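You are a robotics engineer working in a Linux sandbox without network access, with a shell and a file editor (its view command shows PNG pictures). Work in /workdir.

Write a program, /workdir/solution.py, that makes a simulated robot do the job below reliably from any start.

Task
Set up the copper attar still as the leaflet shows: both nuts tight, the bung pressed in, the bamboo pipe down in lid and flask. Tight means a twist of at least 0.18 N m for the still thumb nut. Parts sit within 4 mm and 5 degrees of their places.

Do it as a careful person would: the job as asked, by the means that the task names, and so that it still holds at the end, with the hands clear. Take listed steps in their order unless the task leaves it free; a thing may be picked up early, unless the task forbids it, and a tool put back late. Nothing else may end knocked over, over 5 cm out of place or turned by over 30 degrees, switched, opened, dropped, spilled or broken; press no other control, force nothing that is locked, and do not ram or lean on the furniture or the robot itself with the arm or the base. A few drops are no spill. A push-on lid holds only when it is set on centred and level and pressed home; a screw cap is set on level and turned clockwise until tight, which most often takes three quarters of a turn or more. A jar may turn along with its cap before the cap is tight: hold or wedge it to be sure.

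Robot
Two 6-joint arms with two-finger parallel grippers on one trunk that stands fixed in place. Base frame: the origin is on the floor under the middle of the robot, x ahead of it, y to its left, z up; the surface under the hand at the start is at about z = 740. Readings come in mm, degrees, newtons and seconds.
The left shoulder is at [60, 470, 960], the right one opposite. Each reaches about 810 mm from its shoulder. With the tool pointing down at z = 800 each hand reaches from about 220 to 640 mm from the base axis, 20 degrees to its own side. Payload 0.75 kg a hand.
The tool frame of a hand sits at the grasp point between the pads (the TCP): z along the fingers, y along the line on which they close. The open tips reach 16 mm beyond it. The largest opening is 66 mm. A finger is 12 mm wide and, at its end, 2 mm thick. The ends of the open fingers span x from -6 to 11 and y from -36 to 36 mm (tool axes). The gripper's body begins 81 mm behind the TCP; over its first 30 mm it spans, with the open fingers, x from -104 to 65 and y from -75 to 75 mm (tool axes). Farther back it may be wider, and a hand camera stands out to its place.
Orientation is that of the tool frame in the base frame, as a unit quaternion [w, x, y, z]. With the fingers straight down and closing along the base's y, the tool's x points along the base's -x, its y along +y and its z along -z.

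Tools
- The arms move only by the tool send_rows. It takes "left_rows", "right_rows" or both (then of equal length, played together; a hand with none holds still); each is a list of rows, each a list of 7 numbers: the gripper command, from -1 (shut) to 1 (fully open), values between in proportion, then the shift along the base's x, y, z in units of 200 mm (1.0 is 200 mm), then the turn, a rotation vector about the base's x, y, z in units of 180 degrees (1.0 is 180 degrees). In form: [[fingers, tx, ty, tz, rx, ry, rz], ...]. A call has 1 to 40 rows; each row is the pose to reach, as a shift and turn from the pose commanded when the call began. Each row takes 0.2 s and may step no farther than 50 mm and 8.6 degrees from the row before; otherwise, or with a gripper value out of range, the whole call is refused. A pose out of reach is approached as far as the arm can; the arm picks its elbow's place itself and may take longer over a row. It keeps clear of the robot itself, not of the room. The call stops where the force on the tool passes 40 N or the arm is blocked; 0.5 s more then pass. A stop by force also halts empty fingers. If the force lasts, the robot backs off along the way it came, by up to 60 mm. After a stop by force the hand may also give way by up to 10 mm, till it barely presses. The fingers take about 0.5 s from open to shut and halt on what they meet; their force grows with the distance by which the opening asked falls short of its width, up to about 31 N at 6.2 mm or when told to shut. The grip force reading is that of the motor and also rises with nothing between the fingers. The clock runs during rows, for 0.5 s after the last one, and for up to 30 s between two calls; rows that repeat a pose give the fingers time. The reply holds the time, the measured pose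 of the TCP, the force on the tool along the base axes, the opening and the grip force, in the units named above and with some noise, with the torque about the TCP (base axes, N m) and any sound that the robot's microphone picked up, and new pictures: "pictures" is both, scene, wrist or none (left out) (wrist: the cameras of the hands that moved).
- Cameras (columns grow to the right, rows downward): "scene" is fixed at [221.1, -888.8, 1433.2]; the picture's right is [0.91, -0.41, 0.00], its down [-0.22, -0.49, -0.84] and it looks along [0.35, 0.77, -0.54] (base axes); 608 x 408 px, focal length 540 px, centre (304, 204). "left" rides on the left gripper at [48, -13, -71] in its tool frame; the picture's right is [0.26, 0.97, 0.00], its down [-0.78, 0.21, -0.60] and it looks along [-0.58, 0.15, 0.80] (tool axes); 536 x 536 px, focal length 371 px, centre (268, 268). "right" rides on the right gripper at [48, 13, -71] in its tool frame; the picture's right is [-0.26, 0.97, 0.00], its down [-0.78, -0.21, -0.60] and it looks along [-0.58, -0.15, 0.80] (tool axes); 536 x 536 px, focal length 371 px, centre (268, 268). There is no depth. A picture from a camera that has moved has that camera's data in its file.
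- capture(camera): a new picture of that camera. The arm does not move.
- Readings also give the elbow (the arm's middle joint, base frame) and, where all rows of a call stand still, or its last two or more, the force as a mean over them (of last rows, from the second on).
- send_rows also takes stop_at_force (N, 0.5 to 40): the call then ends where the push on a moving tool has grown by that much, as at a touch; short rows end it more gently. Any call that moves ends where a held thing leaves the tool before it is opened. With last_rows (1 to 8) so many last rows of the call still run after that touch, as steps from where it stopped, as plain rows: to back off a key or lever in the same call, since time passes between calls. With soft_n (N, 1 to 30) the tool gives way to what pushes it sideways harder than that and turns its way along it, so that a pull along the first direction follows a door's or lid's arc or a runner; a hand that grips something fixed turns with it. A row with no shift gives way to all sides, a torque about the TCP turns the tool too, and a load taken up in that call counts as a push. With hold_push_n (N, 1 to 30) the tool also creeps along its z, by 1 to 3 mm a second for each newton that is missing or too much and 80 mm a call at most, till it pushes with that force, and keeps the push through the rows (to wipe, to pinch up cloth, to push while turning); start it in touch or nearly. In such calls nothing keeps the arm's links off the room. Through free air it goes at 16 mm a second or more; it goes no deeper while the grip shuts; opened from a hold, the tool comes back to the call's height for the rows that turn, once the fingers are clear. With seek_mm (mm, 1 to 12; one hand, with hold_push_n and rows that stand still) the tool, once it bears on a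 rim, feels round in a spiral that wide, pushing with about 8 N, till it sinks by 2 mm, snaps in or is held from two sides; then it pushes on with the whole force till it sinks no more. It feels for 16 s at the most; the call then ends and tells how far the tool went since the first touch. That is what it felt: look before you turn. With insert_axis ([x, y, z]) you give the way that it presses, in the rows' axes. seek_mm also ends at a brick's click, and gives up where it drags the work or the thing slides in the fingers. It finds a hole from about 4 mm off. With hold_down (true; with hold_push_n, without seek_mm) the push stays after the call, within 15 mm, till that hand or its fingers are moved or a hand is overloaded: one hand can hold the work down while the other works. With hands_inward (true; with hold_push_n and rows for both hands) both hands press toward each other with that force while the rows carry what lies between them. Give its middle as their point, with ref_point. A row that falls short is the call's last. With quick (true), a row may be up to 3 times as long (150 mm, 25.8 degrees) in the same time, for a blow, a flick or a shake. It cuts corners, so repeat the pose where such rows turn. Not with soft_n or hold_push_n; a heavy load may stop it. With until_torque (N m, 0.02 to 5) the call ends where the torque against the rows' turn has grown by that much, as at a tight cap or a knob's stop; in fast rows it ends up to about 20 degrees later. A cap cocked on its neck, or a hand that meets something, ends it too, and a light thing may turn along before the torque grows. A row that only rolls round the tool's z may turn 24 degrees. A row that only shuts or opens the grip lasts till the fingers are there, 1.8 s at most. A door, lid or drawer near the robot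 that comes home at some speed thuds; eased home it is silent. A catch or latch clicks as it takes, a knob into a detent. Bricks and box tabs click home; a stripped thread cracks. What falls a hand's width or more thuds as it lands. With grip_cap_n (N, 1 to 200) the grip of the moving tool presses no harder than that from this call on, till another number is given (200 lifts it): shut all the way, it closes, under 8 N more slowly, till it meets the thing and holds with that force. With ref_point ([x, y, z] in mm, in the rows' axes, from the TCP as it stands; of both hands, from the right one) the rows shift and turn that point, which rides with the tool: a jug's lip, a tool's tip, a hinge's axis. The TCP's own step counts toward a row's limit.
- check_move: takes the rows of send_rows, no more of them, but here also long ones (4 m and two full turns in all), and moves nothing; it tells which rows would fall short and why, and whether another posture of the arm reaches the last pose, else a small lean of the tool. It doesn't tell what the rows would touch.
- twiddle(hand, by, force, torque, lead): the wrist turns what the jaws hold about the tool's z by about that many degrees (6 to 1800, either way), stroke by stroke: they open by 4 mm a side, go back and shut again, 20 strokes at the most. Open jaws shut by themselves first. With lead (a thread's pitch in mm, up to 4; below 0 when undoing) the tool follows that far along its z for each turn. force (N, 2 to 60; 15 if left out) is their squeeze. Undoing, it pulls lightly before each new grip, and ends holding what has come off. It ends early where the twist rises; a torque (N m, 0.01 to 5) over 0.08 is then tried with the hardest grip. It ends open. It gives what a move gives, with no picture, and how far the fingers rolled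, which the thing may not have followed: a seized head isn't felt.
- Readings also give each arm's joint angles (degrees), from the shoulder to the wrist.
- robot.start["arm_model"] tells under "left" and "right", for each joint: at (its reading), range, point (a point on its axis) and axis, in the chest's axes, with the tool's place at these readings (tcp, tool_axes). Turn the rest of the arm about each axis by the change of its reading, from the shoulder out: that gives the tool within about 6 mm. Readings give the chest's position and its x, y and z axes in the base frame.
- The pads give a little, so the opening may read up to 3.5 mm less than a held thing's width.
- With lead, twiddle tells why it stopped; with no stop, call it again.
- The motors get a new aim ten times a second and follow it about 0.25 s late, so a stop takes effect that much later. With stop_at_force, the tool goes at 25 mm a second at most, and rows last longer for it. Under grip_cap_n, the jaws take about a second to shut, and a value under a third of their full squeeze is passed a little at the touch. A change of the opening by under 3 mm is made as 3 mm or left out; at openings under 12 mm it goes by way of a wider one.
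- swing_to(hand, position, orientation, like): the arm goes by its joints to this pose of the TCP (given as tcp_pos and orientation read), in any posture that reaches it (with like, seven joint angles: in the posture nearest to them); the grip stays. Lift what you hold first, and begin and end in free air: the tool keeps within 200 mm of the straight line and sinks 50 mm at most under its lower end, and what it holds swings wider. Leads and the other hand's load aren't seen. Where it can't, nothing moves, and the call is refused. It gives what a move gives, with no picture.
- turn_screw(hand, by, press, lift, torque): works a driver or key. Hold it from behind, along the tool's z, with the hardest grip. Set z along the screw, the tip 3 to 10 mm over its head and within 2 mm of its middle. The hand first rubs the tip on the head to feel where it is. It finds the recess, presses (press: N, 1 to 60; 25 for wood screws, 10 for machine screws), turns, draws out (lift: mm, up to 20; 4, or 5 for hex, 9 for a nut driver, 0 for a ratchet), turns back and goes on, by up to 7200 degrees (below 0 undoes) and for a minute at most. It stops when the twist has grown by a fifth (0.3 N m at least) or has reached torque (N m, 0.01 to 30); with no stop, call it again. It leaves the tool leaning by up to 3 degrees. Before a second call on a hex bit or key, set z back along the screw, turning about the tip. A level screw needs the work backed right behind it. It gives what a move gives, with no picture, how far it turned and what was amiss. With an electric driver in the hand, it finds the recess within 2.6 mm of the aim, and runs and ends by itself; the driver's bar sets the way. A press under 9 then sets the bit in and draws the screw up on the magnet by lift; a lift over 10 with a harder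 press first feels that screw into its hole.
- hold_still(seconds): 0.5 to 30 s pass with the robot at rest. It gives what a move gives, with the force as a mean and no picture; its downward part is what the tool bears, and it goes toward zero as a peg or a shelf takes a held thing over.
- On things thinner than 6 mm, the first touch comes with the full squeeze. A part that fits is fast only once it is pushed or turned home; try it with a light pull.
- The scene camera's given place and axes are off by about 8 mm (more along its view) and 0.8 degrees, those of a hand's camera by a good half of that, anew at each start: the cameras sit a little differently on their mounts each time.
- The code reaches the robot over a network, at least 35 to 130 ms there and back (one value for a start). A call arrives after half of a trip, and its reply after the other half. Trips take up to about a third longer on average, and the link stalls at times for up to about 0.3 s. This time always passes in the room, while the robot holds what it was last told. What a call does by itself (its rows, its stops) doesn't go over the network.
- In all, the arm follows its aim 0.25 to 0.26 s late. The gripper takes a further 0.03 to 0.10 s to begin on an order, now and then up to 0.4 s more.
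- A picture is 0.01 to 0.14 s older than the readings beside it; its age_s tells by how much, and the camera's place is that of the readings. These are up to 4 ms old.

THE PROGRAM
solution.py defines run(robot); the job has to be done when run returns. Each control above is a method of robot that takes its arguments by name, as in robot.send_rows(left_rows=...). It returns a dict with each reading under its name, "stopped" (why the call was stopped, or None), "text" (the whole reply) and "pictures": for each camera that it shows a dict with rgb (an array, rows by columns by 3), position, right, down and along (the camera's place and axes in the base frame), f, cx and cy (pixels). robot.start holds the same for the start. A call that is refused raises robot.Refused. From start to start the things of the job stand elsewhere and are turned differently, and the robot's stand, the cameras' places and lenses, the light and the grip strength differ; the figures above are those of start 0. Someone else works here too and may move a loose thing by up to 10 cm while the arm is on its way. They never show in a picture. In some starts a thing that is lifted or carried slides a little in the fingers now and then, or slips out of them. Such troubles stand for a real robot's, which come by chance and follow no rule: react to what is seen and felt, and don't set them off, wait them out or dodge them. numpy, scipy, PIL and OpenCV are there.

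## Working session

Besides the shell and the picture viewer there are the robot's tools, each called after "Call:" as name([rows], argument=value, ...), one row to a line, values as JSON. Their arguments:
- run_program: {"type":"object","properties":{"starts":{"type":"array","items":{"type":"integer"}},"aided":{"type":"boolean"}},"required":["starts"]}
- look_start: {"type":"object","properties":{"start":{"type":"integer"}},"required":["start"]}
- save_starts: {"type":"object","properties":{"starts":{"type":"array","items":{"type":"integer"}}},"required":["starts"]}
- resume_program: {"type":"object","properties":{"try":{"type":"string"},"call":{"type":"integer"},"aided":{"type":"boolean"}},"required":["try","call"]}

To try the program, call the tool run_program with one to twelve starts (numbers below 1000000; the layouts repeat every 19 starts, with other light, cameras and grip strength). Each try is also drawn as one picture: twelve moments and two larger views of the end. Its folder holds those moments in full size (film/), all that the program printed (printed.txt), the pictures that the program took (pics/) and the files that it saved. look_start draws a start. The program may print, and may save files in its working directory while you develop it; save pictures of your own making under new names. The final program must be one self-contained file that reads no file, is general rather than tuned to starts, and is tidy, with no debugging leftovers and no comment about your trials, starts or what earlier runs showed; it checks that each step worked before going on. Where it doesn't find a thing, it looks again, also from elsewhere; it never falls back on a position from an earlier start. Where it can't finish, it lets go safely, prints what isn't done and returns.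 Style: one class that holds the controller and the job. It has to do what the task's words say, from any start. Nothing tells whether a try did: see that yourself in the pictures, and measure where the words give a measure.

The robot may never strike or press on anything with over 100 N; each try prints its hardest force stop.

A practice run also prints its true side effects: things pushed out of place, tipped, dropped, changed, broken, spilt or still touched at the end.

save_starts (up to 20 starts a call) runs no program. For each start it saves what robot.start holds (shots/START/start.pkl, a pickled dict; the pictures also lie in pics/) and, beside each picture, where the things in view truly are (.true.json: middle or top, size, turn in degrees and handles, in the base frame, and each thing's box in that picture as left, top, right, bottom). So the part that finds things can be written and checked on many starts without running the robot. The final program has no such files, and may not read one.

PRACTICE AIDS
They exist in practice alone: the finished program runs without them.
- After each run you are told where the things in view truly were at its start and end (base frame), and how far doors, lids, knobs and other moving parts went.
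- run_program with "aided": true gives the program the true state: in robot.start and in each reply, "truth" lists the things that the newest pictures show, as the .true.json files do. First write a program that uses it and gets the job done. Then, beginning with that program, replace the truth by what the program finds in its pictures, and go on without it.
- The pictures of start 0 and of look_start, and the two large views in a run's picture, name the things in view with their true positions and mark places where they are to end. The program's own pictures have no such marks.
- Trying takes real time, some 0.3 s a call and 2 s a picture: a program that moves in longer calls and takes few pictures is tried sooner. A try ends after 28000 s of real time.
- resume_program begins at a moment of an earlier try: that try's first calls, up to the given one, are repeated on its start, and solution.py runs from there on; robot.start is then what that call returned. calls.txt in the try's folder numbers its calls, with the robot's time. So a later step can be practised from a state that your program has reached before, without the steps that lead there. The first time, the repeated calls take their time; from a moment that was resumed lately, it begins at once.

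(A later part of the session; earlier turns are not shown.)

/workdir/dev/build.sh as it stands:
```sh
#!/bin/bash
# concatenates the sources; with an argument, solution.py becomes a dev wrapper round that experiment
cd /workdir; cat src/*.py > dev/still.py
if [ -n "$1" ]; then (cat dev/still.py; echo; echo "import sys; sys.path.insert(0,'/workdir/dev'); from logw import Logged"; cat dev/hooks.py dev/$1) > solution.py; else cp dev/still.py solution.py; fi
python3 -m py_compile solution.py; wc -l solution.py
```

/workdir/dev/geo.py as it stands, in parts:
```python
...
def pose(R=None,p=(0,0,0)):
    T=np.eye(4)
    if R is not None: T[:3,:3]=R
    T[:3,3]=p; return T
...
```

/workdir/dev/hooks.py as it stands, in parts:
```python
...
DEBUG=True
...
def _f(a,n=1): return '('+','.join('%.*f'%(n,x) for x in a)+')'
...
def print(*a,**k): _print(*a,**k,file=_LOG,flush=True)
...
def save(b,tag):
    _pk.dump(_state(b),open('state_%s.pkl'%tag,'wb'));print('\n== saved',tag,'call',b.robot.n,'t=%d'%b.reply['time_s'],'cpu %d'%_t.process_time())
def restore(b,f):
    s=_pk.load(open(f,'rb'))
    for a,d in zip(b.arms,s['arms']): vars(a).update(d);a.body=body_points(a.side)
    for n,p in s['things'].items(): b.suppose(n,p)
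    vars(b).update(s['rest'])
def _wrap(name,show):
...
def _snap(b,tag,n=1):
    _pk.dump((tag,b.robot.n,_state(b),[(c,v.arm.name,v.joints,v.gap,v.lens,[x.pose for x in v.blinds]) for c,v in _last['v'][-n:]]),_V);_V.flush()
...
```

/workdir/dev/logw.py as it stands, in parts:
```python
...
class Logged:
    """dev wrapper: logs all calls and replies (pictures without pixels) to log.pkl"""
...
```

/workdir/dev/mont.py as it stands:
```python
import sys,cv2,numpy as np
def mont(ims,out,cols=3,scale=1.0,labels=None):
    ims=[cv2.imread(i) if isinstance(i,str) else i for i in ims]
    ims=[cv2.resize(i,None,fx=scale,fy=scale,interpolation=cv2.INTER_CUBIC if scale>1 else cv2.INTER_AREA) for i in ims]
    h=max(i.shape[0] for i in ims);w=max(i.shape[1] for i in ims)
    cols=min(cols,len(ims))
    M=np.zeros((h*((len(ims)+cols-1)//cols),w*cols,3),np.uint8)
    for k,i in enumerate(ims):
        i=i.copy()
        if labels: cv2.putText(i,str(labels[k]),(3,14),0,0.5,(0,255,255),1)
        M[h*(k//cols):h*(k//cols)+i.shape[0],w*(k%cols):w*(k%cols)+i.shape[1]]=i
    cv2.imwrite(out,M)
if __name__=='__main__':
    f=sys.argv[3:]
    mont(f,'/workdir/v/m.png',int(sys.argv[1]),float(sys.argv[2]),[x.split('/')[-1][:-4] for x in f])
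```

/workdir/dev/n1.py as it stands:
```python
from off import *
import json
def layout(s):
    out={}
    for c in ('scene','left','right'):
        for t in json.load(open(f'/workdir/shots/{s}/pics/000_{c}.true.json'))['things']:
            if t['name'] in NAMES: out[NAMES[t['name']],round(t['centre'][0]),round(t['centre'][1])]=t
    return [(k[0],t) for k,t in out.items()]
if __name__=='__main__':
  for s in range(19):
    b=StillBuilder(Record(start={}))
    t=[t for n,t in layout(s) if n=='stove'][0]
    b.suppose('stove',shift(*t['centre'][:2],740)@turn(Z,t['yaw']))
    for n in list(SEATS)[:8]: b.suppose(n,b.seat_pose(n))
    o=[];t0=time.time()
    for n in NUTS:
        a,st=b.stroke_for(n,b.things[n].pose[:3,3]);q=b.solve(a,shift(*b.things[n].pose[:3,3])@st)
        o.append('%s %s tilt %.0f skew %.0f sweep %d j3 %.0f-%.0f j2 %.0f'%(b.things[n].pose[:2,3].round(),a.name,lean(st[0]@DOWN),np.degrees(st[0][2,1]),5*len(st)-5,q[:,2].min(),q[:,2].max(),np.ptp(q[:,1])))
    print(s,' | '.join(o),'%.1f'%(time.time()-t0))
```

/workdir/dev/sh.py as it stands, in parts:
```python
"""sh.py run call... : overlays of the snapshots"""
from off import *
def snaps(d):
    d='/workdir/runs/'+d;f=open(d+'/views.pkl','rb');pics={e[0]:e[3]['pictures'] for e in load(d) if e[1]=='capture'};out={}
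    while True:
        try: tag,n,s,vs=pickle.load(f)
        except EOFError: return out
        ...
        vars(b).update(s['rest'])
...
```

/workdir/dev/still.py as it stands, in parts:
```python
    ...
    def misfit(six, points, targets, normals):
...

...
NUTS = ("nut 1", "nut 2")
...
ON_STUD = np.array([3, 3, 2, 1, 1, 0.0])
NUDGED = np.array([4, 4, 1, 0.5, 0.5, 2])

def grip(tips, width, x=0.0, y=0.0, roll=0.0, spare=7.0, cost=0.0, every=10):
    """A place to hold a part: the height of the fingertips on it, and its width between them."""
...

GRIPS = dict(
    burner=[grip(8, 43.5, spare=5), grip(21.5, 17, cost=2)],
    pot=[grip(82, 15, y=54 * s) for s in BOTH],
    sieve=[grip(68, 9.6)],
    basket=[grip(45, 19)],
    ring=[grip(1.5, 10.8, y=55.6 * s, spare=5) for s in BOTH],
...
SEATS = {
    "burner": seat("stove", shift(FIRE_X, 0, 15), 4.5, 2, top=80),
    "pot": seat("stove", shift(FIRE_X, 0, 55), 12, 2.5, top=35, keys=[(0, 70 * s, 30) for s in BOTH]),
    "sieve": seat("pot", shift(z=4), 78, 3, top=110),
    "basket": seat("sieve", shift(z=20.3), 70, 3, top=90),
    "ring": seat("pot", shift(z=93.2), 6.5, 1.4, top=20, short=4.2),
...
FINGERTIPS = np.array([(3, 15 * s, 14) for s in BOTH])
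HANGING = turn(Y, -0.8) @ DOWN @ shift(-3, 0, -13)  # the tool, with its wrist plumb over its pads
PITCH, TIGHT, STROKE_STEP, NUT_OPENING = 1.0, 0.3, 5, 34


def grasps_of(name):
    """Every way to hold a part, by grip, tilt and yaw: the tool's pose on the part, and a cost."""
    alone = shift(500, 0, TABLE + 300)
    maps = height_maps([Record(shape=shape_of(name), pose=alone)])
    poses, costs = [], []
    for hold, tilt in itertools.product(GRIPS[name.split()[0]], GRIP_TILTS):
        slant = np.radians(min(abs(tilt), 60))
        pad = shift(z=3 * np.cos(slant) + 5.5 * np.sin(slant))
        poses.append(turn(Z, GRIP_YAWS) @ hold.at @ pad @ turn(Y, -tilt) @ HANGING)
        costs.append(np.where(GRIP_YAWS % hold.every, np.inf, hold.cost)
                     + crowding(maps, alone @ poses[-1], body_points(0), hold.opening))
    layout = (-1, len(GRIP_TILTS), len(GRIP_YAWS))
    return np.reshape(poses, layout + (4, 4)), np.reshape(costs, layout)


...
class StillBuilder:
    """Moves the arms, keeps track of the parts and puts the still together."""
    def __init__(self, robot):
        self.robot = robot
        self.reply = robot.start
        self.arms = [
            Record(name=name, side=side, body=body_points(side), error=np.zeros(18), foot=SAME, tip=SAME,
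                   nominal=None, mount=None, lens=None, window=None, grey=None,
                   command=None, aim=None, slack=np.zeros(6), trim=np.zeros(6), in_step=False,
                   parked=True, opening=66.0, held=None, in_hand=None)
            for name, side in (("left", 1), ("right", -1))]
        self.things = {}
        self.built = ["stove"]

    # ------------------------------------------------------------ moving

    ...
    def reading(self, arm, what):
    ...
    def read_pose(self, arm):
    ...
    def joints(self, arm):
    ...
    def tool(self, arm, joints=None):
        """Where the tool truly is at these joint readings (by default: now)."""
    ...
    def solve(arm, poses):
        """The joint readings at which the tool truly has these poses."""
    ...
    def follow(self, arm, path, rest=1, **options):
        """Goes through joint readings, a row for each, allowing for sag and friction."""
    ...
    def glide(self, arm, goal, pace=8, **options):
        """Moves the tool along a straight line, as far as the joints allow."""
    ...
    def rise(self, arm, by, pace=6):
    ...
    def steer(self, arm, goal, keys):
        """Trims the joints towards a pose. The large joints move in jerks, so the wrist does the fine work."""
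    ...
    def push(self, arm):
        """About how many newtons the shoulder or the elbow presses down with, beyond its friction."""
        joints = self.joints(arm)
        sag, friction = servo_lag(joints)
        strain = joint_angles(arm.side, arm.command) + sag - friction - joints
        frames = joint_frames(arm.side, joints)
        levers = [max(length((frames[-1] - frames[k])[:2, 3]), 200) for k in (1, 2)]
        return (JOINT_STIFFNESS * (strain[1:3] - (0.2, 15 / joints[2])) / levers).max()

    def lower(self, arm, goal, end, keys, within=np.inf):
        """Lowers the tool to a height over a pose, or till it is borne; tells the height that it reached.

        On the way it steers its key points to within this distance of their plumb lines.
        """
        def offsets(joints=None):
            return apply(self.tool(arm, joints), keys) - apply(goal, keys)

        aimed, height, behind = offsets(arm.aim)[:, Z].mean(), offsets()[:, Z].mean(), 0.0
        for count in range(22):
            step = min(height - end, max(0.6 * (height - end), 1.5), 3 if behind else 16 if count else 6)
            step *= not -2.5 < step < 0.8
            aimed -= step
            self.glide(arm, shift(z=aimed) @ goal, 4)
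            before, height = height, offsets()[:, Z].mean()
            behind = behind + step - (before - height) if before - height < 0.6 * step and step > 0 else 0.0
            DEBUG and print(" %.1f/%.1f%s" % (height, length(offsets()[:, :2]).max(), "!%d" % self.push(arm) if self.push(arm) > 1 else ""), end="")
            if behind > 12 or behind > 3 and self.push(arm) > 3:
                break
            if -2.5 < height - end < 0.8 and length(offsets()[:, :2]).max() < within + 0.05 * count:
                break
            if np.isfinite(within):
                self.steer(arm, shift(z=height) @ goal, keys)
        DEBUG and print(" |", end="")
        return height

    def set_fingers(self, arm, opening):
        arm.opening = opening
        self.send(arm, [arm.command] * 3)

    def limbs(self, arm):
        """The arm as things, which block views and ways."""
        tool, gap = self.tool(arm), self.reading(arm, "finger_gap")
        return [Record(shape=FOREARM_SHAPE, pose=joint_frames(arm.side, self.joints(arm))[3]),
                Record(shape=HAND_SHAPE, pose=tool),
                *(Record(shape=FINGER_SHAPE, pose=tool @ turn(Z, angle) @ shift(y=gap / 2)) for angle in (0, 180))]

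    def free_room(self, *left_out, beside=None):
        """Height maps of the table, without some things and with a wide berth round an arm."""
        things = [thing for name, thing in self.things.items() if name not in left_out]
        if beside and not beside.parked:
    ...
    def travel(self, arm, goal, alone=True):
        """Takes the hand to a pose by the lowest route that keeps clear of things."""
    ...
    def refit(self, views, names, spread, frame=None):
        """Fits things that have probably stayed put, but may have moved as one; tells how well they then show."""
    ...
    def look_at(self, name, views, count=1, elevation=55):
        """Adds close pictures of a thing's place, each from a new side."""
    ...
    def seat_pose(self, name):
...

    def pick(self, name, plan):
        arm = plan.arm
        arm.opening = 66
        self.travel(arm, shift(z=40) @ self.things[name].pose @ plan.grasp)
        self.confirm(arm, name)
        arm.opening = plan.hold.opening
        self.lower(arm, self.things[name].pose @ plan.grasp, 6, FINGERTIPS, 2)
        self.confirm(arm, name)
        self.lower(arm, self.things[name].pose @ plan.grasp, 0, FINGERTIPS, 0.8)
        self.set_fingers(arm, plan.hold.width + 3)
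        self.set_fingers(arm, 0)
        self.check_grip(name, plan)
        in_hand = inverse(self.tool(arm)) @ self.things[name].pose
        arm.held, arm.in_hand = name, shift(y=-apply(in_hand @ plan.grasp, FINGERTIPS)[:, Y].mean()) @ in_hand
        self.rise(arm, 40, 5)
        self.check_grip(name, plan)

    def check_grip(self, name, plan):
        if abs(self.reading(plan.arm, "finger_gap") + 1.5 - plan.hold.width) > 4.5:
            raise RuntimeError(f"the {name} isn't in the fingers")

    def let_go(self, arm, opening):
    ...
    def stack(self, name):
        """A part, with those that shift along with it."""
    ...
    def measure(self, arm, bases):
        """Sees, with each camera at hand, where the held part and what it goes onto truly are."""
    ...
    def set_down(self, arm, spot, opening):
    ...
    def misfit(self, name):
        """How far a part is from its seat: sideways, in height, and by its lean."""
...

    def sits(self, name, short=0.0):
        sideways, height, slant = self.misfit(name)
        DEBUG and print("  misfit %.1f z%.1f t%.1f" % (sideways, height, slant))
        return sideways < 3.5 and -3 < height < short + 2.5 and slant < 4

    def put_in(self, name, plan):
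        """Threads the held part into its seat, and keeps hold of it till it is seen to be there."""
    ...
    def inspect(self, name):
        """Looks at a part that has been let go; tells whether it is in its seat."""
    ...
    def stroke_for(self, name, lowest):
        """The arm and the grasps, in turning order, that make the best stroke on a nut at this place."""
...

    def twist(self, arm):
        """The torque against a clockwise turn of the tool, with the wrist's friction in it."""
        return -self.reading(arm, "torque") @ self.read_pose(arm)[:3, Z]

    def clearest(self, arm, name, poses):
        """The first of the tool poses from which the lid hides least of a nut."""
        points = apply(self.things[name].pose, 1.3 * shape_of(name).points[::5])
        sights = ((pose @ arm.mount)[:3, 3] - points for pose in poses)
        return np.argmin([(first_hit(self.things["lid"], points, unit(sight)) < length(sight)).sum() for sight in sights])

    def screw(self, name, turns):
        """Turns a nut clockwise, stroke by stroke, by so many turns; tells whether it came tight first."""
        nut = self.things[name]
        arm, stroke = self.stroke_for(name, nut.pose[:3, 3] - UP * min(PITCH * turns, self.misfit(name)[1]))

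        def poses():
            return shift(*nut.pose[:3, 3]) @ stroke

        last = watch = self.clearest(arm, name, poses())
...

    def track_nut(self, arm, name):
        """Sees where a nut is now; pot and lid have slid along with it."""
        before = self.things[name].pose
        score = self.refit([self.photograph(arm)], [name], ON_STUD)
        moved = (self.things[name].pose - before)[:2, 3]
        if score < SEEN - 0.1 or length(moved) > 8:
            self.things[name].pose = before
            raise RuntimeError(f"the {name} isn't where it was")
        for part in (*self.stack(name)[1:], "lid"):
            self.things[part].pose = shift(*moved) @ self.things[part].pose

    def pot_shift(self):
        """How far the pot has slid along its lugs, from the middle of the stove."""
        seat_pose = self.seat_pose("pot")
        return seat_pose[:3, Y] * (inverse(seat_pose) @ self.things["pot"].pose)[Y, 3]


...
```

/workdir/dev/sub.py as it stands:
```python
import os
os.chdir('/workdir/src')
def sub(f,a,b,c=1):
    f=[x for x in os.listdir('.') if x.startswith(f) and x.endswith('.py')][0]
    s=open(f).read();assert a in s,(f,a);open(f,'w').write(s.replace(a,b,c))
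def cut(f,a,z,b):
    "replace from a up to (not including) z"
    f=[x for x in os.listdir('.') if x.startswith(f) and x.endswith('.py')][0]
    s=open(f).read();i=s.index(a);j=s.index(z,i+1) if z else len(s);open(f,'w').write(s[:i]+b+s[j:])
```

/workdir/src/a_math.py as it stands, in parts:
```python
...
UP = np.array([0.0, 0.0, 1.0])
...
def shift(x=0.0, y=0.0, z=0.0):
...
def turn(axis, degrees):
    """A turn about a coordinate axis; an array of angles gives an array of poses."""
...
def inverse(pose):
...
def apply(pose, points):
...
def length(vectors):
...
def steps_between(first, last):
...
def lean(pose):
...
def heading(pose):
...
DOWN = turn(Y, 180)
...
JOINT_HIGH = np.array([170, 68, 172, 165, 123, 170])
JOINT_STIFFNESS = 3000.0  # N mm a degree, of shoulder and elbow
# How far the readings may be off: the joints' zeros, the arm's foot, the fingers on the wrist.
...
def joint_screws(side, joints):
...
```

```bash
cd /workdir/dev; cat > e1.py <<'EOF'
from sub import *
sub('a_','JOINT_STIFFNESS = 3000.0  # N mm a degree, of shoulder and elbow','JOINT_STIFFNESS = np.array([750, 4600, 3960, 1360, 650, 180.0])  # N mm a degree')
sub('f_','(JOINT_STIFFNESS * (strain','(JOINT_STIFFNESS[1:3] * (strain')
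cut('f_','    def lower(','    def set_fingers','''    def lower(self, arm, goal, end, keys, within=np.inf):
        """Lowers the tool to a height over a pose, or till it is borne; tells the height that it reached.

        On the way it steers its key points to within this distance of their plumb lines.
        """
        def offsets(joints=None):
            return apply(self.tool(arm, joints), keys) - apply(goal, keys)

        aimed, height, behind = offsets(arm.aim)[:, Z].mean(), offsets()[:, Z].mean(), 0.0
        for count in range(22):
            if -2.5 < height - end < 0.8 and length(offsets()[:, :2]).max() < within + 0.05 * count:
                break
            if count and np.isfinite(within):
                self.steer(arm, shift(z=height) @ goal, keys)
            step = np.clip(min(height - end, max(0.6 * (height - end), 1.5)), -5, 3 if behind else 16 if count else 6)
            step *= not -2.5 < step < 0.8
            aimed -= step
            self.glide(arm, shift(z=aimed) @ goal, 4)
            before, height = height, offsets()[:, Z].mean()
            behind = behind + step - (before - height) if before - height < 0.6 * step and step > 0 else 0.0
            DEBUG and print(" %.1f/%.1f%s" % (height, length(offsets()[:, :2]).max(), "!%d" % self.push(arm) if self.push(arm) > 1.5 else ""), end="")
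            if behind > 12 or self.push(arm) > (4 if behind > 3 else 15):
                break
            if count > 2 and length(offsets()[:, :2].mean(axis=0)) > 15:
                raise RuntimeError(f"the {arm.name} hand is held off its way")
        DEBUG and print(" |", end="")
        return height

    def press(self, arm, force):
        """Bears straight down and eases off again: each joint is told to go as far ahead as its spring needs."""
        screws = joint_screws(arm.side, self.joints(arm) + arm.error[:6])
        sinking = -(screws[:, :3] + np.cross(screws[:, 3:], apply(self.tool(arm), FINGERTIPS).mean(axis=0)))[:, Z]
        ahead = np.degrees(sinking) / JOINT_STIFFNESS
        arm.aim, arm.slack = self.joints(arm), np.clip(sinking, -1, 1)
        for share in (0.15, 0.3, 0.45, 0.6, 0.7, 0.8, 0.9, 1.0):
            arm.trim = share * force * ahead
            self.follow(arm, [arm.aim], rest=2)
            DEBUG and print("   press %.0f" % (share * force), np.round(self.tool(arm)[:3, 3] - self.tool(arm, arm.aim)[:3, 3], 1), self.reading(arm, "mean force"), "%.0f" % self.push(arm), self.reading(arm, "finger_gap"))
            if length(self.reading(arm, "wrist_force")) > 35:
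                break
        for share in (0.7, 0.5, 0.0):
            arm.trim = share * arm.trim
            self.follow(arm, [arm.aim])

''')
cut('e_','PITCH, TIGHT','\n\ndef grasps_of','''PITCH, TIGHT = 1.0, 0.18
EASY_TURNS, MOST_TURNS = 5, 14
STROKE_STEP, NUT_OPENING, NUT_SQUEEZE = 5, 34, 18
''')
cut('h_','    def twist(self','    def clearest','')
cut('h_','    def screw(self','    def track_nut','''    def screw(self, name, turns=MOST_TURNS):
        """Turns a nut clockwise, stroke by stroke, till it has had so many turns in all or is tight."""
        nut, thread = self.things[name], self.threads[name]
        arm, stroke = self.stroke_for(name, nut.pose[:3, 3] - UP * max(self.misfit(name)[1], 0))

        def poses():
            return shift(*nut.pose[:3, 3]) @ stroke

        def swing_back(first, last):
            self.follow(arm, [arm.aim, *self.solve(arm, poses()[steps_between(first, last)])])

        at = watch = self.clearest(arm, name, poses())
        arm.opening, seen_at = 44, -1.0
        self.travel(arm, shift(z=25) @ poses()[watch])
        self.track_nut(arm, name)
        self.lower(arm, poses()[watch], 1, FINGERTIPS, 1.8)
        while thread.turns < turns and not self.is_tight(name):
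            if thread.turns > seen_at + 0.4 or self.twists(name).max(initial=0) > TIGHT / 2:
                swing_back(at, watch)
                self.track_nut(arm, name)
                at, seen_at = watch, thread.turns
            if at:
                swing_back(at, 0)
            self.lower(arm, poses()[0], 1, FINGERTIPS, 1.8)
            at = self.turn_once(arm, name, poses()[:2 + int(360 * (turns - thread.turns) / STROKE_STEP)])
            DEBUG and print(" end#%d %.2f" % (self.robot.n, thread.turns), np.round(self.tool(arm)[:3, 3] - poses()[at][:3, 3], 1), self.reading(arm, "finger_gap"), np.round(nut.pose[:3, 3], 1))
            arm.opening = NUT_OPENING + max(0, 10 - lean(stroke[0] @ DOWN) / 3)
        self.let_go(arm, arm.opening)

    def turn_once(self, arm, name, poses):
        """Grips a nut and turns it through the poses, feeling its twist; tells at which pose it ended.

        A nut that resists works its way out of the fingers, so they take a new grip each time it does.
        """
        thread, path, at = self.threads[name], self.solve(arm, poses), 0
        while at < len(path) - 1 and not self.is_tight(name):
            if at and self.twists(name)[-1] > TIGHT / 2:
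                self.set_fingers(arm, NUT_OPENING)
            piece = path[at + 1:at + (4 if thread.turns > EASY_TURNS else 13)]
            arm.opening = NUT_SQUEEZE
            self.follow(arm, [arm.aim, *piece], rest=0)
            self.check_grip(arm, name, GRIPS["nut"][0])
            at += len(piece)
            thread.turns += len(piece) * STROKE_STEP / 360
            thread.torques.append(self.reading(arm, "torque")[Z])
            DEBUG and print(" %.2f" % thread.torques[-1], end="")
        return at

    def twists(self, name):
        """The latest twists on a nut: the torque readings, less what they showed while it ran freely."""
        torques = self.threads[name].torques or [0.0]
        return np.array(torques[-8:]) - np.median(torques)

    def is_tight(self, name):
        """Whether a nut has borne well over the twist asked for, or has kept slipping in the hardest grip."""
        twists = self.twists(name)
        return twists.max() > 1.6 * TIGHT or twists[twists > TIGHT / 2].sum() > 3.5 * TIGHT

''')
sub('h_','''    def check_grip(self, name, plan):
        if abs(self.reading(plan.arm, "finger_gap") + 1.5 - plan.hold.width) > 4.5:
''','''    def check_grip(self, arm, name, hold):
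        if abs(self.reading(arm, "finger_gap") + 1.5 - hold.width) > 4.5:
''')
sub('h_','self.check_grip(name, plan)','self.check_grip(arm, name, plan.hold)',9)
sub('h_','''    def pick(self, name, plan):
        arm = plan.arm
''','''    def take_hold(self, name, plan):
        arm = plan.arm
''')
sub('h_','''@ in_hand
        self.rise(arm, 40, 5)
        self.check_grip(arm, name, plan.hold)
''','''@ in_hand

    def pick(self, name, plan):
        self.take_hold(name, plan)
        self.rise(plan.arm, 40, 5)
        self.check_grip(plan.arm, name, plan.hold)
''')
cut('h_','    def pot_shift',None,'''    def see_pot(self):
        """Sees how the closed pot hangs in the stove: it can slide along its lugs and rock about them."""
        views = self.look_at("pot", [], 2, 35)
        parts = [*self.stack("pot"), "lid"]
        self.refit(views, ["stove"], NUDGED)
        self.refit(views, parts, ROCKED, self.things["pot"].pose @ shift(z=30))
        for name in ("lid", *NUTS):
            self.refit(views, [name], ON_STUD)

    def centre_pot(self):
        """Lifts the closed pot a little by its spout and sets it straight, if turning the nuts has shifted it."""
        for _ in range(4):
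            self.see_pot()
            if self.sits("pot", short=3, within=2.5):
                return
            plan = self.plan("lid")
            arm, pot = plan.arm, inverse(self.things["lid"].pose) @ self.things["pot"].pose
            self.take_hold("lid", plan)
            pot = arm.in_hand @ pot
            seated = self.seat_pose("pot")
            seated = seated @ turn(Z, 180 * round(heading(inverse(seated) @ self.things["pot"].pose) / 180))
            goal, lugs = seated @ inverse(pot), apply(pot, SEATS["pot"].keys)
            self.lower(arm, goal, 5, lugs, 1.2)
            self.lower(arm, goal, -4, lugs, 1.2)
            moved = seated @ inverse(self.things["pot"].pose)
            for part in self.stack("pot"):
                self.things[part].pose = moved @ self.things[part].pose
            self.let_go(arm, plan.hold.opening)
        raise RuntimeError("the pot doesn't sit straight in the stove")

''')
sub('h_','def sits(self, name, short=0.0):','def sits(self, name, short=0.0, within=3.5):')
sub('h_','return sideways < 3.5 and','return sideways < within and')
sub('e_','NUDGED = ','ROCKED = np.array([2, 4, 2, 1, 12, 2.0])\nNUDGED = ')
sub('f_','''        self.built = ["stove"]
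''','''        self.built = ["stove"]
        self.threads = {name: Record(turns=0.0, torques=[]) for name in NUTS}
''')
EOF
python3 e1.py; cat >> hooks.py <<'EOF'
def _tr(b,arm,*what):
    r=b.robot.capture(camera=arm.name);t=r.get('truth')
    if not t: return
    t=t['things'] if isinstance(t,dict) else t
    print('  truth',[(x['name'].split()[-1],_f(x['centre'],0),x.get('yaw'),x.get('tilt')) for x in t if any(w in x['name'] for w in what or('pot','thumb')) and 'holder' not in x['name']])
_wrap('see_pot',lambda b,r:_snap(b,'see_pot',2))
EOF
cat > x_n4.py <<'EOF'
def run(robot):
    b=StillBuilder(Logged(robot));restore(b,'/workdir/runs/027_start0/state_near.pkl')
    arm=b.arms[0];print(b.built)
    arm.command,arm.aim,arm.in_step=b.read_pose(arm),b.joints(arm),False
    try: b.centre_pot()
    finally: _tr(b,arm);save(b,'centred')
EOF
./build.sh x_n4.py; sed -n '950,962p' ../runs/027_start0/calls.txt | cut -c1-150
```

```text
1709 solution.py
950 1801.8 s capture
951 1803.3 s send_rows
952 1804.8 s send_rows
953 1809.3 s send_rows
954 1810.7 s send_rows
955 1812.1 s send_rows
956 1814.8 s send_rows
957 1814.9 s capture
958 1819.0 s send_rows
959 1820.0 s swing_to
960 1824.9 s send_rows
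961 1827.8 s send_rows
962 1827.9 s capture
```

```bash
cd /workdir/dev; cat > e1.py <<'EOF'
from sub import *
cut('h_','            plan = self.plan("lid")','            self.let_go(arm, plan.hold.opening)\n        raise','''            pot, seated = self.things["pot"].pose, self.seat_pose("pot")
            seated = seated @ turn(Z, 180 * round(heading(inverse(seated) @ pot) / 180))
            on_lid = inverse(self.things["lid"].pose) @ pot
            for part in self.stack("pot"):
                self.things[part].pose = seated @ inverse(pot) @ self.things[part].pose
            plan = self.plan("lid")
            arm = plan.arm
            self.take_hold("lid", plan)
            pot = arm.in_hand @ on_lid
            for height in (5, -4):
                self.lower(arm, seated @ inverse(pot), height, apply(pot, SEATS["pot"].keys), 1.2)
''')
EOF
python3 e1.py; ./build.sh x_n4.py
```

```text
1708 solution.py
```

Call:
resume_program(try="027_start0", call=957, aided=true)

```text
start 0: the program ran to its end; ended at 1924 s after 44 calls; force stops 0; side effects: none; picture: runs/030_start0/film.png
truly, at the start (base frame, mm): clay stove middle [548.0, 5.0, 787.0], turned -93.0 degrees; spirit burner middle [315.0, 437.0, 757.0], turned -21.0 degrees; still pot middle [592.0, 264.0, 800.0], turned -90.0 degrees; steam sieve middle [640.0, 437.0, 785.0], turned 104.0 degrees; petal basket middle [467.0, 431.0, 770.0], turned -102.0 degrees; sealing ring middle [360.0, 85.0, 744.0], turned -90.0 degrees; still lid middle [355.0, 260.0, 766.0], turned -5.0 degrees; cooling tub middle [542.0, -304.0, 772.0], turned -97.0 degrees; receiver flask middle [711.0, -442.0, 802.0], turned -157.0 degrees; bamboo pipe middle [424.0, -362.0, 811.0],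 turned -87.0 degrees; still thumb nut middle [387.0, -152.0, 748.0], turned 92.0 degrees; still thumb nut middle [366.0, -94.0, 748.0], turned 32.0 degrees; cork bung middle [392.0, -216.0, 752.0], turned -98.0 degrees; nut holder middle [342.0, -46.0, 750.0], turned -105.0 degrees; pipe holder middle [424.0, -362.0, 782.0], turned -87.0 degrees
truly, at the end (base frame, mm): clay stove middle [548.0, 5.0, 787.0], turned -93.0 degrees; spirit burner middle [553.0, 90.0, 772.0], turned 96.0 degrees; still pot middle [556.0, 91.0, 855.0], turned -93.0 degrees; sealing ring middle [556.0, 91.0, 893.0], turned -129.0 degrees; still lid middle [555.0, 91.0, 923.0], turned 88.0 degrees; cooling tub middle [542.0, -304.0, 772.0], turned -97.0 degrees; receiver flask middle [711.0, -442.0, 802.0], turned -157.0 degrees; bamboo pipe middle [424.0, -362.0, 811.0], turned -87.0 degrees; still thumb nut middle [483.0, 95.0, 908.0], turned -144.0 degrees; still thumb nut middle [629.0, 87.0, 908.0], turned 41.0 degrees; cork bung middle [392.0, -216.0, 752.0], turned -98.0 degrees; nut holder middle [342.0, -46.0, 750.0], turned -105.0 degrees; pipe holder middle [424.0, -362.0, 782.0], turned -87.0 degrees; leaflet middle [816.0, -60.0, 873.0], turned -81.0 degrees
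```

```bash
cd /workdir; cut -c1-620 runs/030_start0/dev.txt
```

```text
['stove', 'burner', 'pot', 'sieve', 'basket', 'ring', 'lid', 'nut 1', 'nut 2']
  stove [0.86, 0.82]  pot [0.21, 0.58, 0.56]  lid [0.75, 0.69]  nut 1 [0.83, 0.84]  nut 2 [0.36, 0.79]  misfit 2.1 z6.1 t26.2
 plan lid left cost 9.8 tilt 49 w 26 at (551,67,893) lean 27 
  confirm#10 0.84 36.0/0.8!3 16.9/0.9 8.8/0.6 7.9/0.8 6.6/0.5 |  confirm#16 0.84 3.8/0.9 3.4/0.8 -0.8/0.4 | 2.7/1.9 3.0/1.4 2.9/1.7 2.9/1.7 3.3/0.7 | 2.9/1.0 2.8/1.4 2.8/1.8 2.5/2.9!3 |  stove [0.9, 0.88]  pot [0.57, 0.56, 0.51]  lid [0.8, 0.78]  nut 1 [0.65, 0.9]  nut 2 [0.44, 0.85]  misfit 1.2 z0.2 t0.1
  truth [('pot', '(556,91,855)', -93.0, 0), ('nut', '(483,95,908)', -144.0, 0), ('nut', '(629,87,908)', 41.0, 0)]

== saved centred call 44 t=1914 cpu 25
```

```bash
cd /workdir/dev; SC=1.5 C=2 python3 sh.py 030_start0 41 43; python3 -c "
from sh import *
S=snaps('030_start0');print(S.keys())
b,v=S[43]
for n in ('stove','pot','lid','ring',*NUTS): print(n,b.things[n].pose[:3,3].round(1),heading(b.things[n].pose).round(1),lean(b.things[n].pose).round(1))
print(b.seat_pose('pot')[:3,3])
"
```

```text
dict_keys([4, 7, 10, 16, 36, 43])
stove [547.9  11.4 740. ] -92.6 0.1
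pot [551.6  97.4 795.1] 87.6 0.1
lid [554.6  97.3 896.7] -93.5 0.4
ring [550.6  96.4 886. ] -39.8 0.2
nut 1 [483.1 100.7 899.6] 164.7 1.0
nut 2 [628.6  93.7 899.5] 11.0 1.6
[551.73506642  96.41376312 794.89273779]
```

View /workdir/v/m.png

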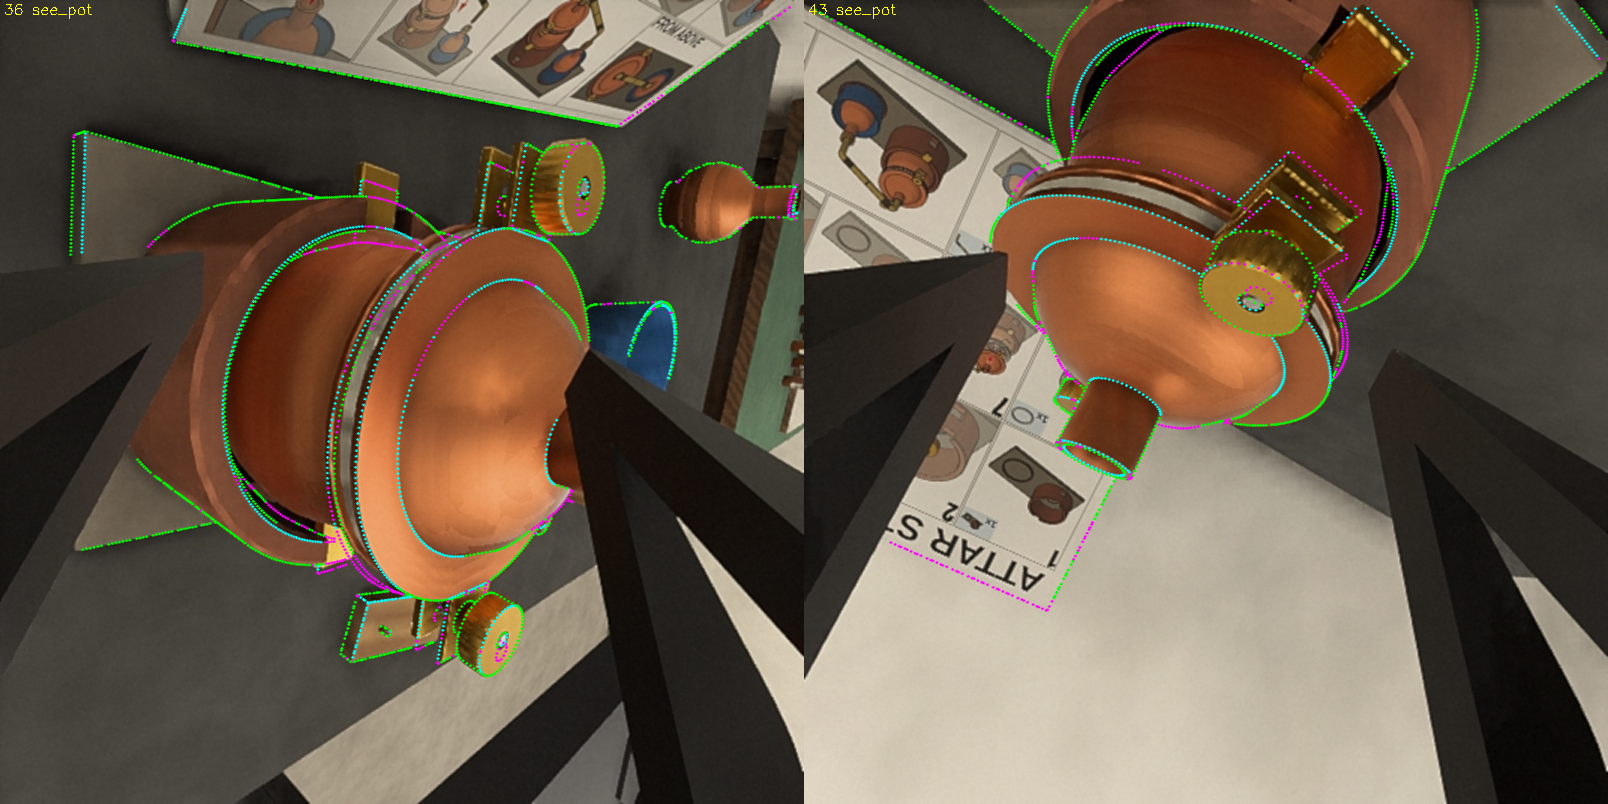

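```bash
cd /workdir/dev; cat > e1.py <<'EOF'
from sub import *
sub('h_','''        self.refit(views, ["stove"], NUDGED)
''','''        for name in parts[1:]:
            self.things[name].pose = self.seat_pose(name) @ shift(z=np.clip(self.misfit(name)[1], 0, 7 * (name in NUTS)))
        self.refit(views, ["stove"], NUDGED)
''')
sub('h_','for height in (5, -4)','for height in (9, -4)')
EOF
python3 e1.py; cat > x_n4.py <<'EOF'
def run(robot):
    b=StillBuilder(Logged(robot));restore(b,'/workdir/runs/030_start0/state_centred.pkl')
    arm=b.arms[0]
    try: b.centre_pot()
    except RuntimeError as e: print(e)
    _tr(b,arm);save(b,'centred')
    for n in ('tub','flask','bung'):
        for k in range(2):
            p=b.plan(n);b.pick(n,p)
            if p.spot is None: break
            b.measure(p.arm,[]);b.set_down(p.arm,p.spot,p.hold.opening)
        b.put_in(n,p);_tr(b,p.arm,n)
        if n=='bung':
            save(b,'bungin');b.press(p.arm,30);_tr(b,p.arm,n,'flask')
        b.let_go(p.arm,p.hold.opening);b.inspect(n);b.built.append(n);save(b,n)
EOF
./build.sh x_n4.py; tail -2 ../runs/030_start0/calls.txt
```

```text
1719 solution.py
1000 1914.6 s capture
1001 1923.9 s capture
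```

Call:
resume_program(try="030_start0", call=1001, aided=true)

```text
start 0: the program crashed; ended at 2020 s after 48 calls; force stops 0; side effects: none; picture: runs/031_start0/film.png
truly, at the start (base frame, mm): clay stove middle [548.0, 5.0, 787.0], turned -93.0 degrees; spirit burner middle [315.0, 437.0, 757.0], turned -21.0 degrees; still pot middle [592.0, 264.0, 800.0], turned -90.0 degrees; steam sieve middle [640.0, 437.0, 785.0], turned 104.0 degrees; petal basket middle [467.0, 431.0, 770.0], turned -102.0 degrees; sealing ring middle [360.0, 85.0, 744.0], turned -90.0 degrees; still lid middle [355.0, 260.0, 766.0], turned -5.0 degrees; cooling tub middle [542.0, -304.0, 772.0], turned -97.0 degrees; receiver flask middle [711.0, -442.0, 802.0], turned -157.0 degrees; bamboo pipe middle [424.0, -362.0, 811.0], turned -87.0 degrees; still thumb nut middle [387.0, -152.0, 748.0], turned 92.0 degrees; still thumb nut middle [366.0, -94.0, 748.0], turned 32.0 degrees; cork bung middle [392.0, -216.0, 752.0], turned -98.0 degrees; nut holder middle [342.0, -46.0, 750.0], turned -105.0 degrees; pipe holder middle [424.0, -362.0, 782.0], turned -87.0 degrees
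truly, at the end (base frame, mm): clay stove middle [548.0, 5.0, 787.0], turned -93.0 degrees; still pot middle [554.0, 90.0, 855.0], turned -95.0 degrees; sealing ring middle [554.0, 89.0, 893.0], turned -131.0 degrees; still lid middle [552.0, 89.0, 923.0], turned 86.0 degrees; cooling tub middle [549.0, -369.0, 772.0], turned -95.0 degrees; receiver flask middle [711.0, -442.0, 802.0], turned -157.0 degrees; bamboo pipe middle [424.0, -362.0, 811.0], turned -87.0 degrees; still thumb nut middle [481.0, 96.0, 908.0], turned -146.0 degrees; still thumb nut middle [626.0, 83.0, 908.0], turned 39.0 degrees; cork bung middle [392.0, -216.0, 752.0], turned -98.0 degrees; pipe holder middle [424.0, -362.0, 782.0], turned -87.0 degrees; leaflet middle [816.0, -60.0, 873.0], turned -81.0 degrees; nut holder middle [342.0, -46.0, 750.0], turned -105.0 degrees
Traceback (most recent call last):
  File "solution.py", line 1713, in run
    p=b.plan(n);b.pick(n,p)
                ~~~~~~^^^^^
  File "solution.py", line 1677, in g
    try: r=f(self,*a,**k)
           ~^^^^^^^^^^^^^
  File "solution.py", line 1434, in pick
    self.take_hold(name, plan)
    ~~~~~~~~~~~~~~^^^^^^^^^^^^
  File "solution.py", line 1422, in take_hold
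    self.confirm(arm, name)
    ~~~~~~~~~~~~^^^^^^^^^^^
  File "solution.py", line 1677, in g
    try: r=f(self,*a,**k)
           ~^^^^^^^^^^^^^
  File "solution.py", line 1416, in confirm
    raise RuntimeError(f"the {name} isn't where it was")
RuntimeError: the tub isn't where it was
```

```bash
cd /workdir; cut -c1-620 runs/031_start0/dev.txt
```

```text
  stove [0.93, 0.9]  pot [0.72, 0.81]  lid [0.77, 0.74]  nut 1 [0.87, 0.87]  nut 2 [0.91, 0.89]  misfit 3.7 z0.5 t0.3
 plan lid left cost 4.7 tilt 26 w 26 at (554,97,897) lean 0 
  confirm#7 0.95 37.5/0.8 29.7/0.4 19.5/0.6!2 10.1/0.3 9.0/0.3 6.6/0.2 |  confirm#14 0.98 -2.2/1.9 -1.8/1.1 -1.6/1.0 -1.1/0.5 | 1.0/2.7 1.5/2.0 1.5/5.6 4.5/5.6 10.6/3.5 11.6/0.2 12.1/2.3 8.6/1.5 | 2.3/1.8 1.3/1.1 1.0/1.3 0.9/1.4 0.9/2.8 0.9/2.8 |  stove [0.85, 0.79]  pot [0.74, 0.7]  lid [0.72, 0.68]  nut 1 [0.88, 0.88]  nut 2 [0.88, 0.9]  misfit 1.5 z0.5 t0.1
  truth [('pot', '(554,90,855)', -95.0, 0), ('nut', '(481,96,908)', -146.0, 0), ('nut', '(626,83,908)', 39.0, 0)]

== saved centred call 44 t=1999 cpu 21
 plan tub right cost 3.8 tilt 16 w 3.2 at (544,-298,740) lean 0 
```

```bash
cd /workdir/dev; cat o1.py | head -30; cat off.py | head -40; python3 - <<'EOF'
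from n1 import *
for s in range(19):
    print(s,[(n,[round(x) for x in t['centre']],t.get('tilt')) for n,t in layout(s) if n in('nut','ring','stove','bung')])
print(layout(1)[0])
print([t for n,t in layout(1) if n=='nut'])
EOF
```

```text
"""o1.py runs... : offline stock-taking; caches (b,views,truth) in cal.pkl"""
from off import *
for d in sys.argv[1:]:
    d='/workdir/runs/'+d;t0=time.time()
    b,V,tr=survey_of(d);b.calibrate_arms(V);print(d[-8:],[round(a.q,2) for a in b.arms],[a.grey for a in b.arms],' '.join(err(b,n,tr) for n in b.things))
    b.things={}
    for n in [n for n in SHAPES if n!='nut']: b.find(V,n) or print('MISSING',n)
    b.fit(V,[b.group([n],SLIDING) for n in b.things],(6,4,3),calibrate=True)
    for n in NUTS: b.find(V,n) or print('MISSING',n)
    print('  ',' '.join(err(b,n,tr)+'%.2f'%b.agreement(V,n) for n in b.things),'%.0fs'%(time.time()-t0))
    b.robot=None;pickle.dump((b,V,tr),open(d+'/cal.pkl','wb'))
"""offline helpers: rebuild a StillBuilder and its views from a log"""
import sys,time,pickle,os,glob
from still import *
import still;still.DEBUG=True
from logw import load
from mont import mont
NAMES={'clay stove':'stove','spirit burner':'burner','still pot':'pot','steam sieve':'sieve','petal basket':'basket','sealing ring':'ring','still lid':'lid','cooling tub':'tub','receiver flask':'flask','bamboo pipe':'pipe','still thumb nut':'nut','cork bung':'bung','nut holder':'holder','pipe holder':'rack','leaflet':'leaflet'}
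def things_of(r):
    t=r.get('truth') or [];return t['things'] if isinstance(t,dict) else t
def survey_of(d,n=20):
    L=load(d);b=StillBuilder(Record(start=L[0][3]));views=[];wall={'left':[],'right':[]};tr={}
    for _,name,kw,r in L:
        for x in things_of(r):
            if x['name'] in NAMES: tr[NAMES[x['name']],tuple(np.round(np.array(x['centre'])/5))]=x
        if name=='capture':
            b.robot=Record(capture=lambda **k:r);arm=b.arms[kw['camera']=='right'];v=b.photograph(arm)
            (wall[arm.name] if lean(b.tool(arm))<133 and b.tool(arm)[2,3]>1060 else views).append(v)
            if len(views)==n: break
        elif 'left_tcp_pos' in r: b.reply=r
    for arm in b.arms: arm.mount,q=fit_mount(wall[arm.name][:3],arm.mount);arm.q=q
    return b,views,[(k[0],x) for k,x in tr.items()]
def err(b,name,tr):
    t=b.things[name];m=apply(t.pose,[0,0,t.shape.middle[2]]);c=[x for k,x in tr if k==name.split()[0]]
    if not c: return name+'?'
    x=min(c,key=lambda x:length(m-x['centre']));p=t.shape.period
    return '%s(%.1f,%.1f%s)'%(name,*(m-x['centre'])[:2],',%.1f'%((heading(t.pose)-x['yaw']+p/2)%p-p/2) if p else ',z%.1f,t%d/%d'%(m[2]-x['centre'][2],lean(t.pose),x['tilt']) if 'nut' in name or lean(t.pose)>3 else '')
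def draw(b,v,sc=1.5,names=None):
    im=cv2.resize(v.rgb[...,::-1],None,fx=sc,fy=sc,interpolation=cv2.INTER_CUBIC)
    for n in names or b.things:
        s,o,w=b.match(v,n,4)
        for (x,y),ok,rim in zip((s.pixels+.5)*sc-.5,(w>0)&(abs(o)<.8+.5*s.scale),s.rim): cv2.circle(im,(int(x*8),int(y*8)),6,((0,255,0) if rim else (255,255,0)) if ok else (255,0,255),-1,16,3)
    return im
def closeups(items,name,per=4,size=440,dots=True,also=()):
    "items: (b,view); the nearest well-seen views of a part, from different sides"
    c=[]
    for b,v in items:
        for n in b.things:
            if n.split()[0]!=name: continue
            t=b.things[n];C=b.camera(v);P=apply(inverse(C)@t.pose,t.shape.points);uv=project(v.lens,P);ok=sample(v.flags,uv[:,None])[:,0]>0;e=apply(inverse(t.pose),C[:3,3])-t.shape.middle
            if not t.shape.period: e=np.array([length(e[:2]),0,e[2]])
0 [('stove', [548, 5, 787], 0), ('ring', [360, 85, 744], 0), ('nut', [387, -152, 748], 0), ('nut', [366, -94, 748], 0), ('bung', [392, -216, 752], 0)]
1 [('stove', [553, 69, 787], 0), ('ring', [361, 136, 744], 0), ('nut', [393, -135, 748], 0), ('nut', [354, 203, 751], 52), ('bung', [310, -118, 752], 0)]
2 [('stove', [416, -57, 787], 0), ('ring', [248, 19, 744], 0), ('nut', [537, -151, 748], 0), ('nut', [239, -4, 748], 0), ('bung', [576, -219, 752], 0)]
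3 [('stove', [533, 29, 787], 0), ('ring', [360, 135, 744], 0), ('nut', [378, 207, 753], 90), ('nut', [397, -135, 748], 0), ('bung', [315, -217, 752], 0)]
4 [('stove', [498, 46, 787], 0), ('ring', [316, 132, 744], 0), ('nut', [317, 79, 756], 0), ('nut', [287, -248, 748], 0), ('bung', [450, -227, 752], 0)]
5 [('stove', [571, 69, 787], 0), ('ring', [392, 119, 744], 0), ('nut', [415, 95, 748], 0), ('nut', [298, 111, 748], 0), ('bung', [380, -143, 752], 0)]
6 [('stove', [465, 0, 787], 0), ('ring', [292, 93, 744], 0), ('nut', [245, -63, 760], 0), ('nut', [243, -255, 748], 0), ('bung', [594, -166, 752], 0)]
7 [('stove', [505, -35, 787], 0), ('ring', [323, 23, 744], 0), ('nut', [305, -352, 748], 0), ('nut', [377, 12, 756], 0), ('bung', [372, -162, 752], 0)]
8 [('stove', [515, -50, 787], 0), ('ring', [339, 27, 744], 0), ('nut', [637, -68, 748], 0), ('nut', [382, 56, 756], 0), ('bung', [324, -346, 752], 0)]
9 [('stove', [465, 0, 787], 0), ('ring', [305, 73, 744], 0), ('nut', [304, -167, 748], 0), ('nut', [599, -81, 748], 0), ('bung', [259, -346, 752], 0)]
10 [('stove', [541, -49, 787], 0), ('ring', [357, -17, 744], 0), ('nut', [357, -30, 748], 0), ('nut', [375, -159, 760], 0), ('bung', [465, -270, 752], 0)]
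11 [('stove', [430, -57, 787], 0), ('ring', [253, 56, 744], 0), ('bung', [251, -238, 752], 0)]
12 [('stove', [474, -121, 787], 0), ('ring', [303, -28, 744], 0), ('nut', [247, -185, 748], 0), ('nut', [315, -294, 748], 0), ('bung', [284, -480, 752], 0)]
13 [('stove', [465, 0, 787], 0), ('ring', [300, 91, 744], 0), ('nut', [585, 72, 748], 0), ('nut', [272, -277, 748], 0), ('bung', [301, -202, 752], 0)]
14 [('stove', [519, -2, 787], 0), ('ring', [324, 79, 744], 0), ('nut', [286, -225, 748], 0), ('nut', [326, 108, 748], 0), ('bung', [309, -160, 752], 0)]
15 [('stove', [526, 7, 787], 0), ('ring', [306, 81, 744], 0), ('nut', [263, -131, 748], 0), ('nut', [242, 107, 751], 47), ('bung', [386, -124, 752], 0)]
16 [('stove', [475, -6, 787], 0), ('ring', [303, 89, 744], 0), ('nut', [246, -193, 748], 0), ('nut', [238, 112, 751], 49), ('bung', [373, -343, 752], 0)]
17 [('stove', [435, -110, 787], 0), ('ring', [256, 4, 744], 0), ('nut', [264, -361, 748], 0), ('nut', [410, -345, 748], 0), ('bung', [412, -431, 752], 0)]
18 [('stove', [605, 53, 787], 0), ('ring', [401, 129, 744], 0), ('nut', [350, 19, 748], 0), ('nut', [533, -222, 748], 0), ('bung', [400, -136, 752], 0)]
('stove', {'name': 'clay stove', 'centre': [553.0, 69.0, 787.0], 'size': [340.0, 170.0, 95.0], 'yaw': -90.0, 'tilt': 0, 'foot_top_z': [740.0, 835.0], 'box': [298, 173, 536, 355]})
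[{'name': 'still thumb nut', 'centre': [393.0, -135.0, 748.0], 'size': [26.0, 26.0, 16.0], 'yaw': 98.0, 'tilt': 0, 'foot_top_z': [740.0, 756.0], 'box': [229, 159, 258, 190]}, {'name': 'still thumb nut', 'centre': [354.0, 203.0, 751.0], 'size': [26.0, 26.0, 16.0], 'yaw': 170.0, 'tilt': 52, 'foot_top_z': [734.0, 769.0]}]
```

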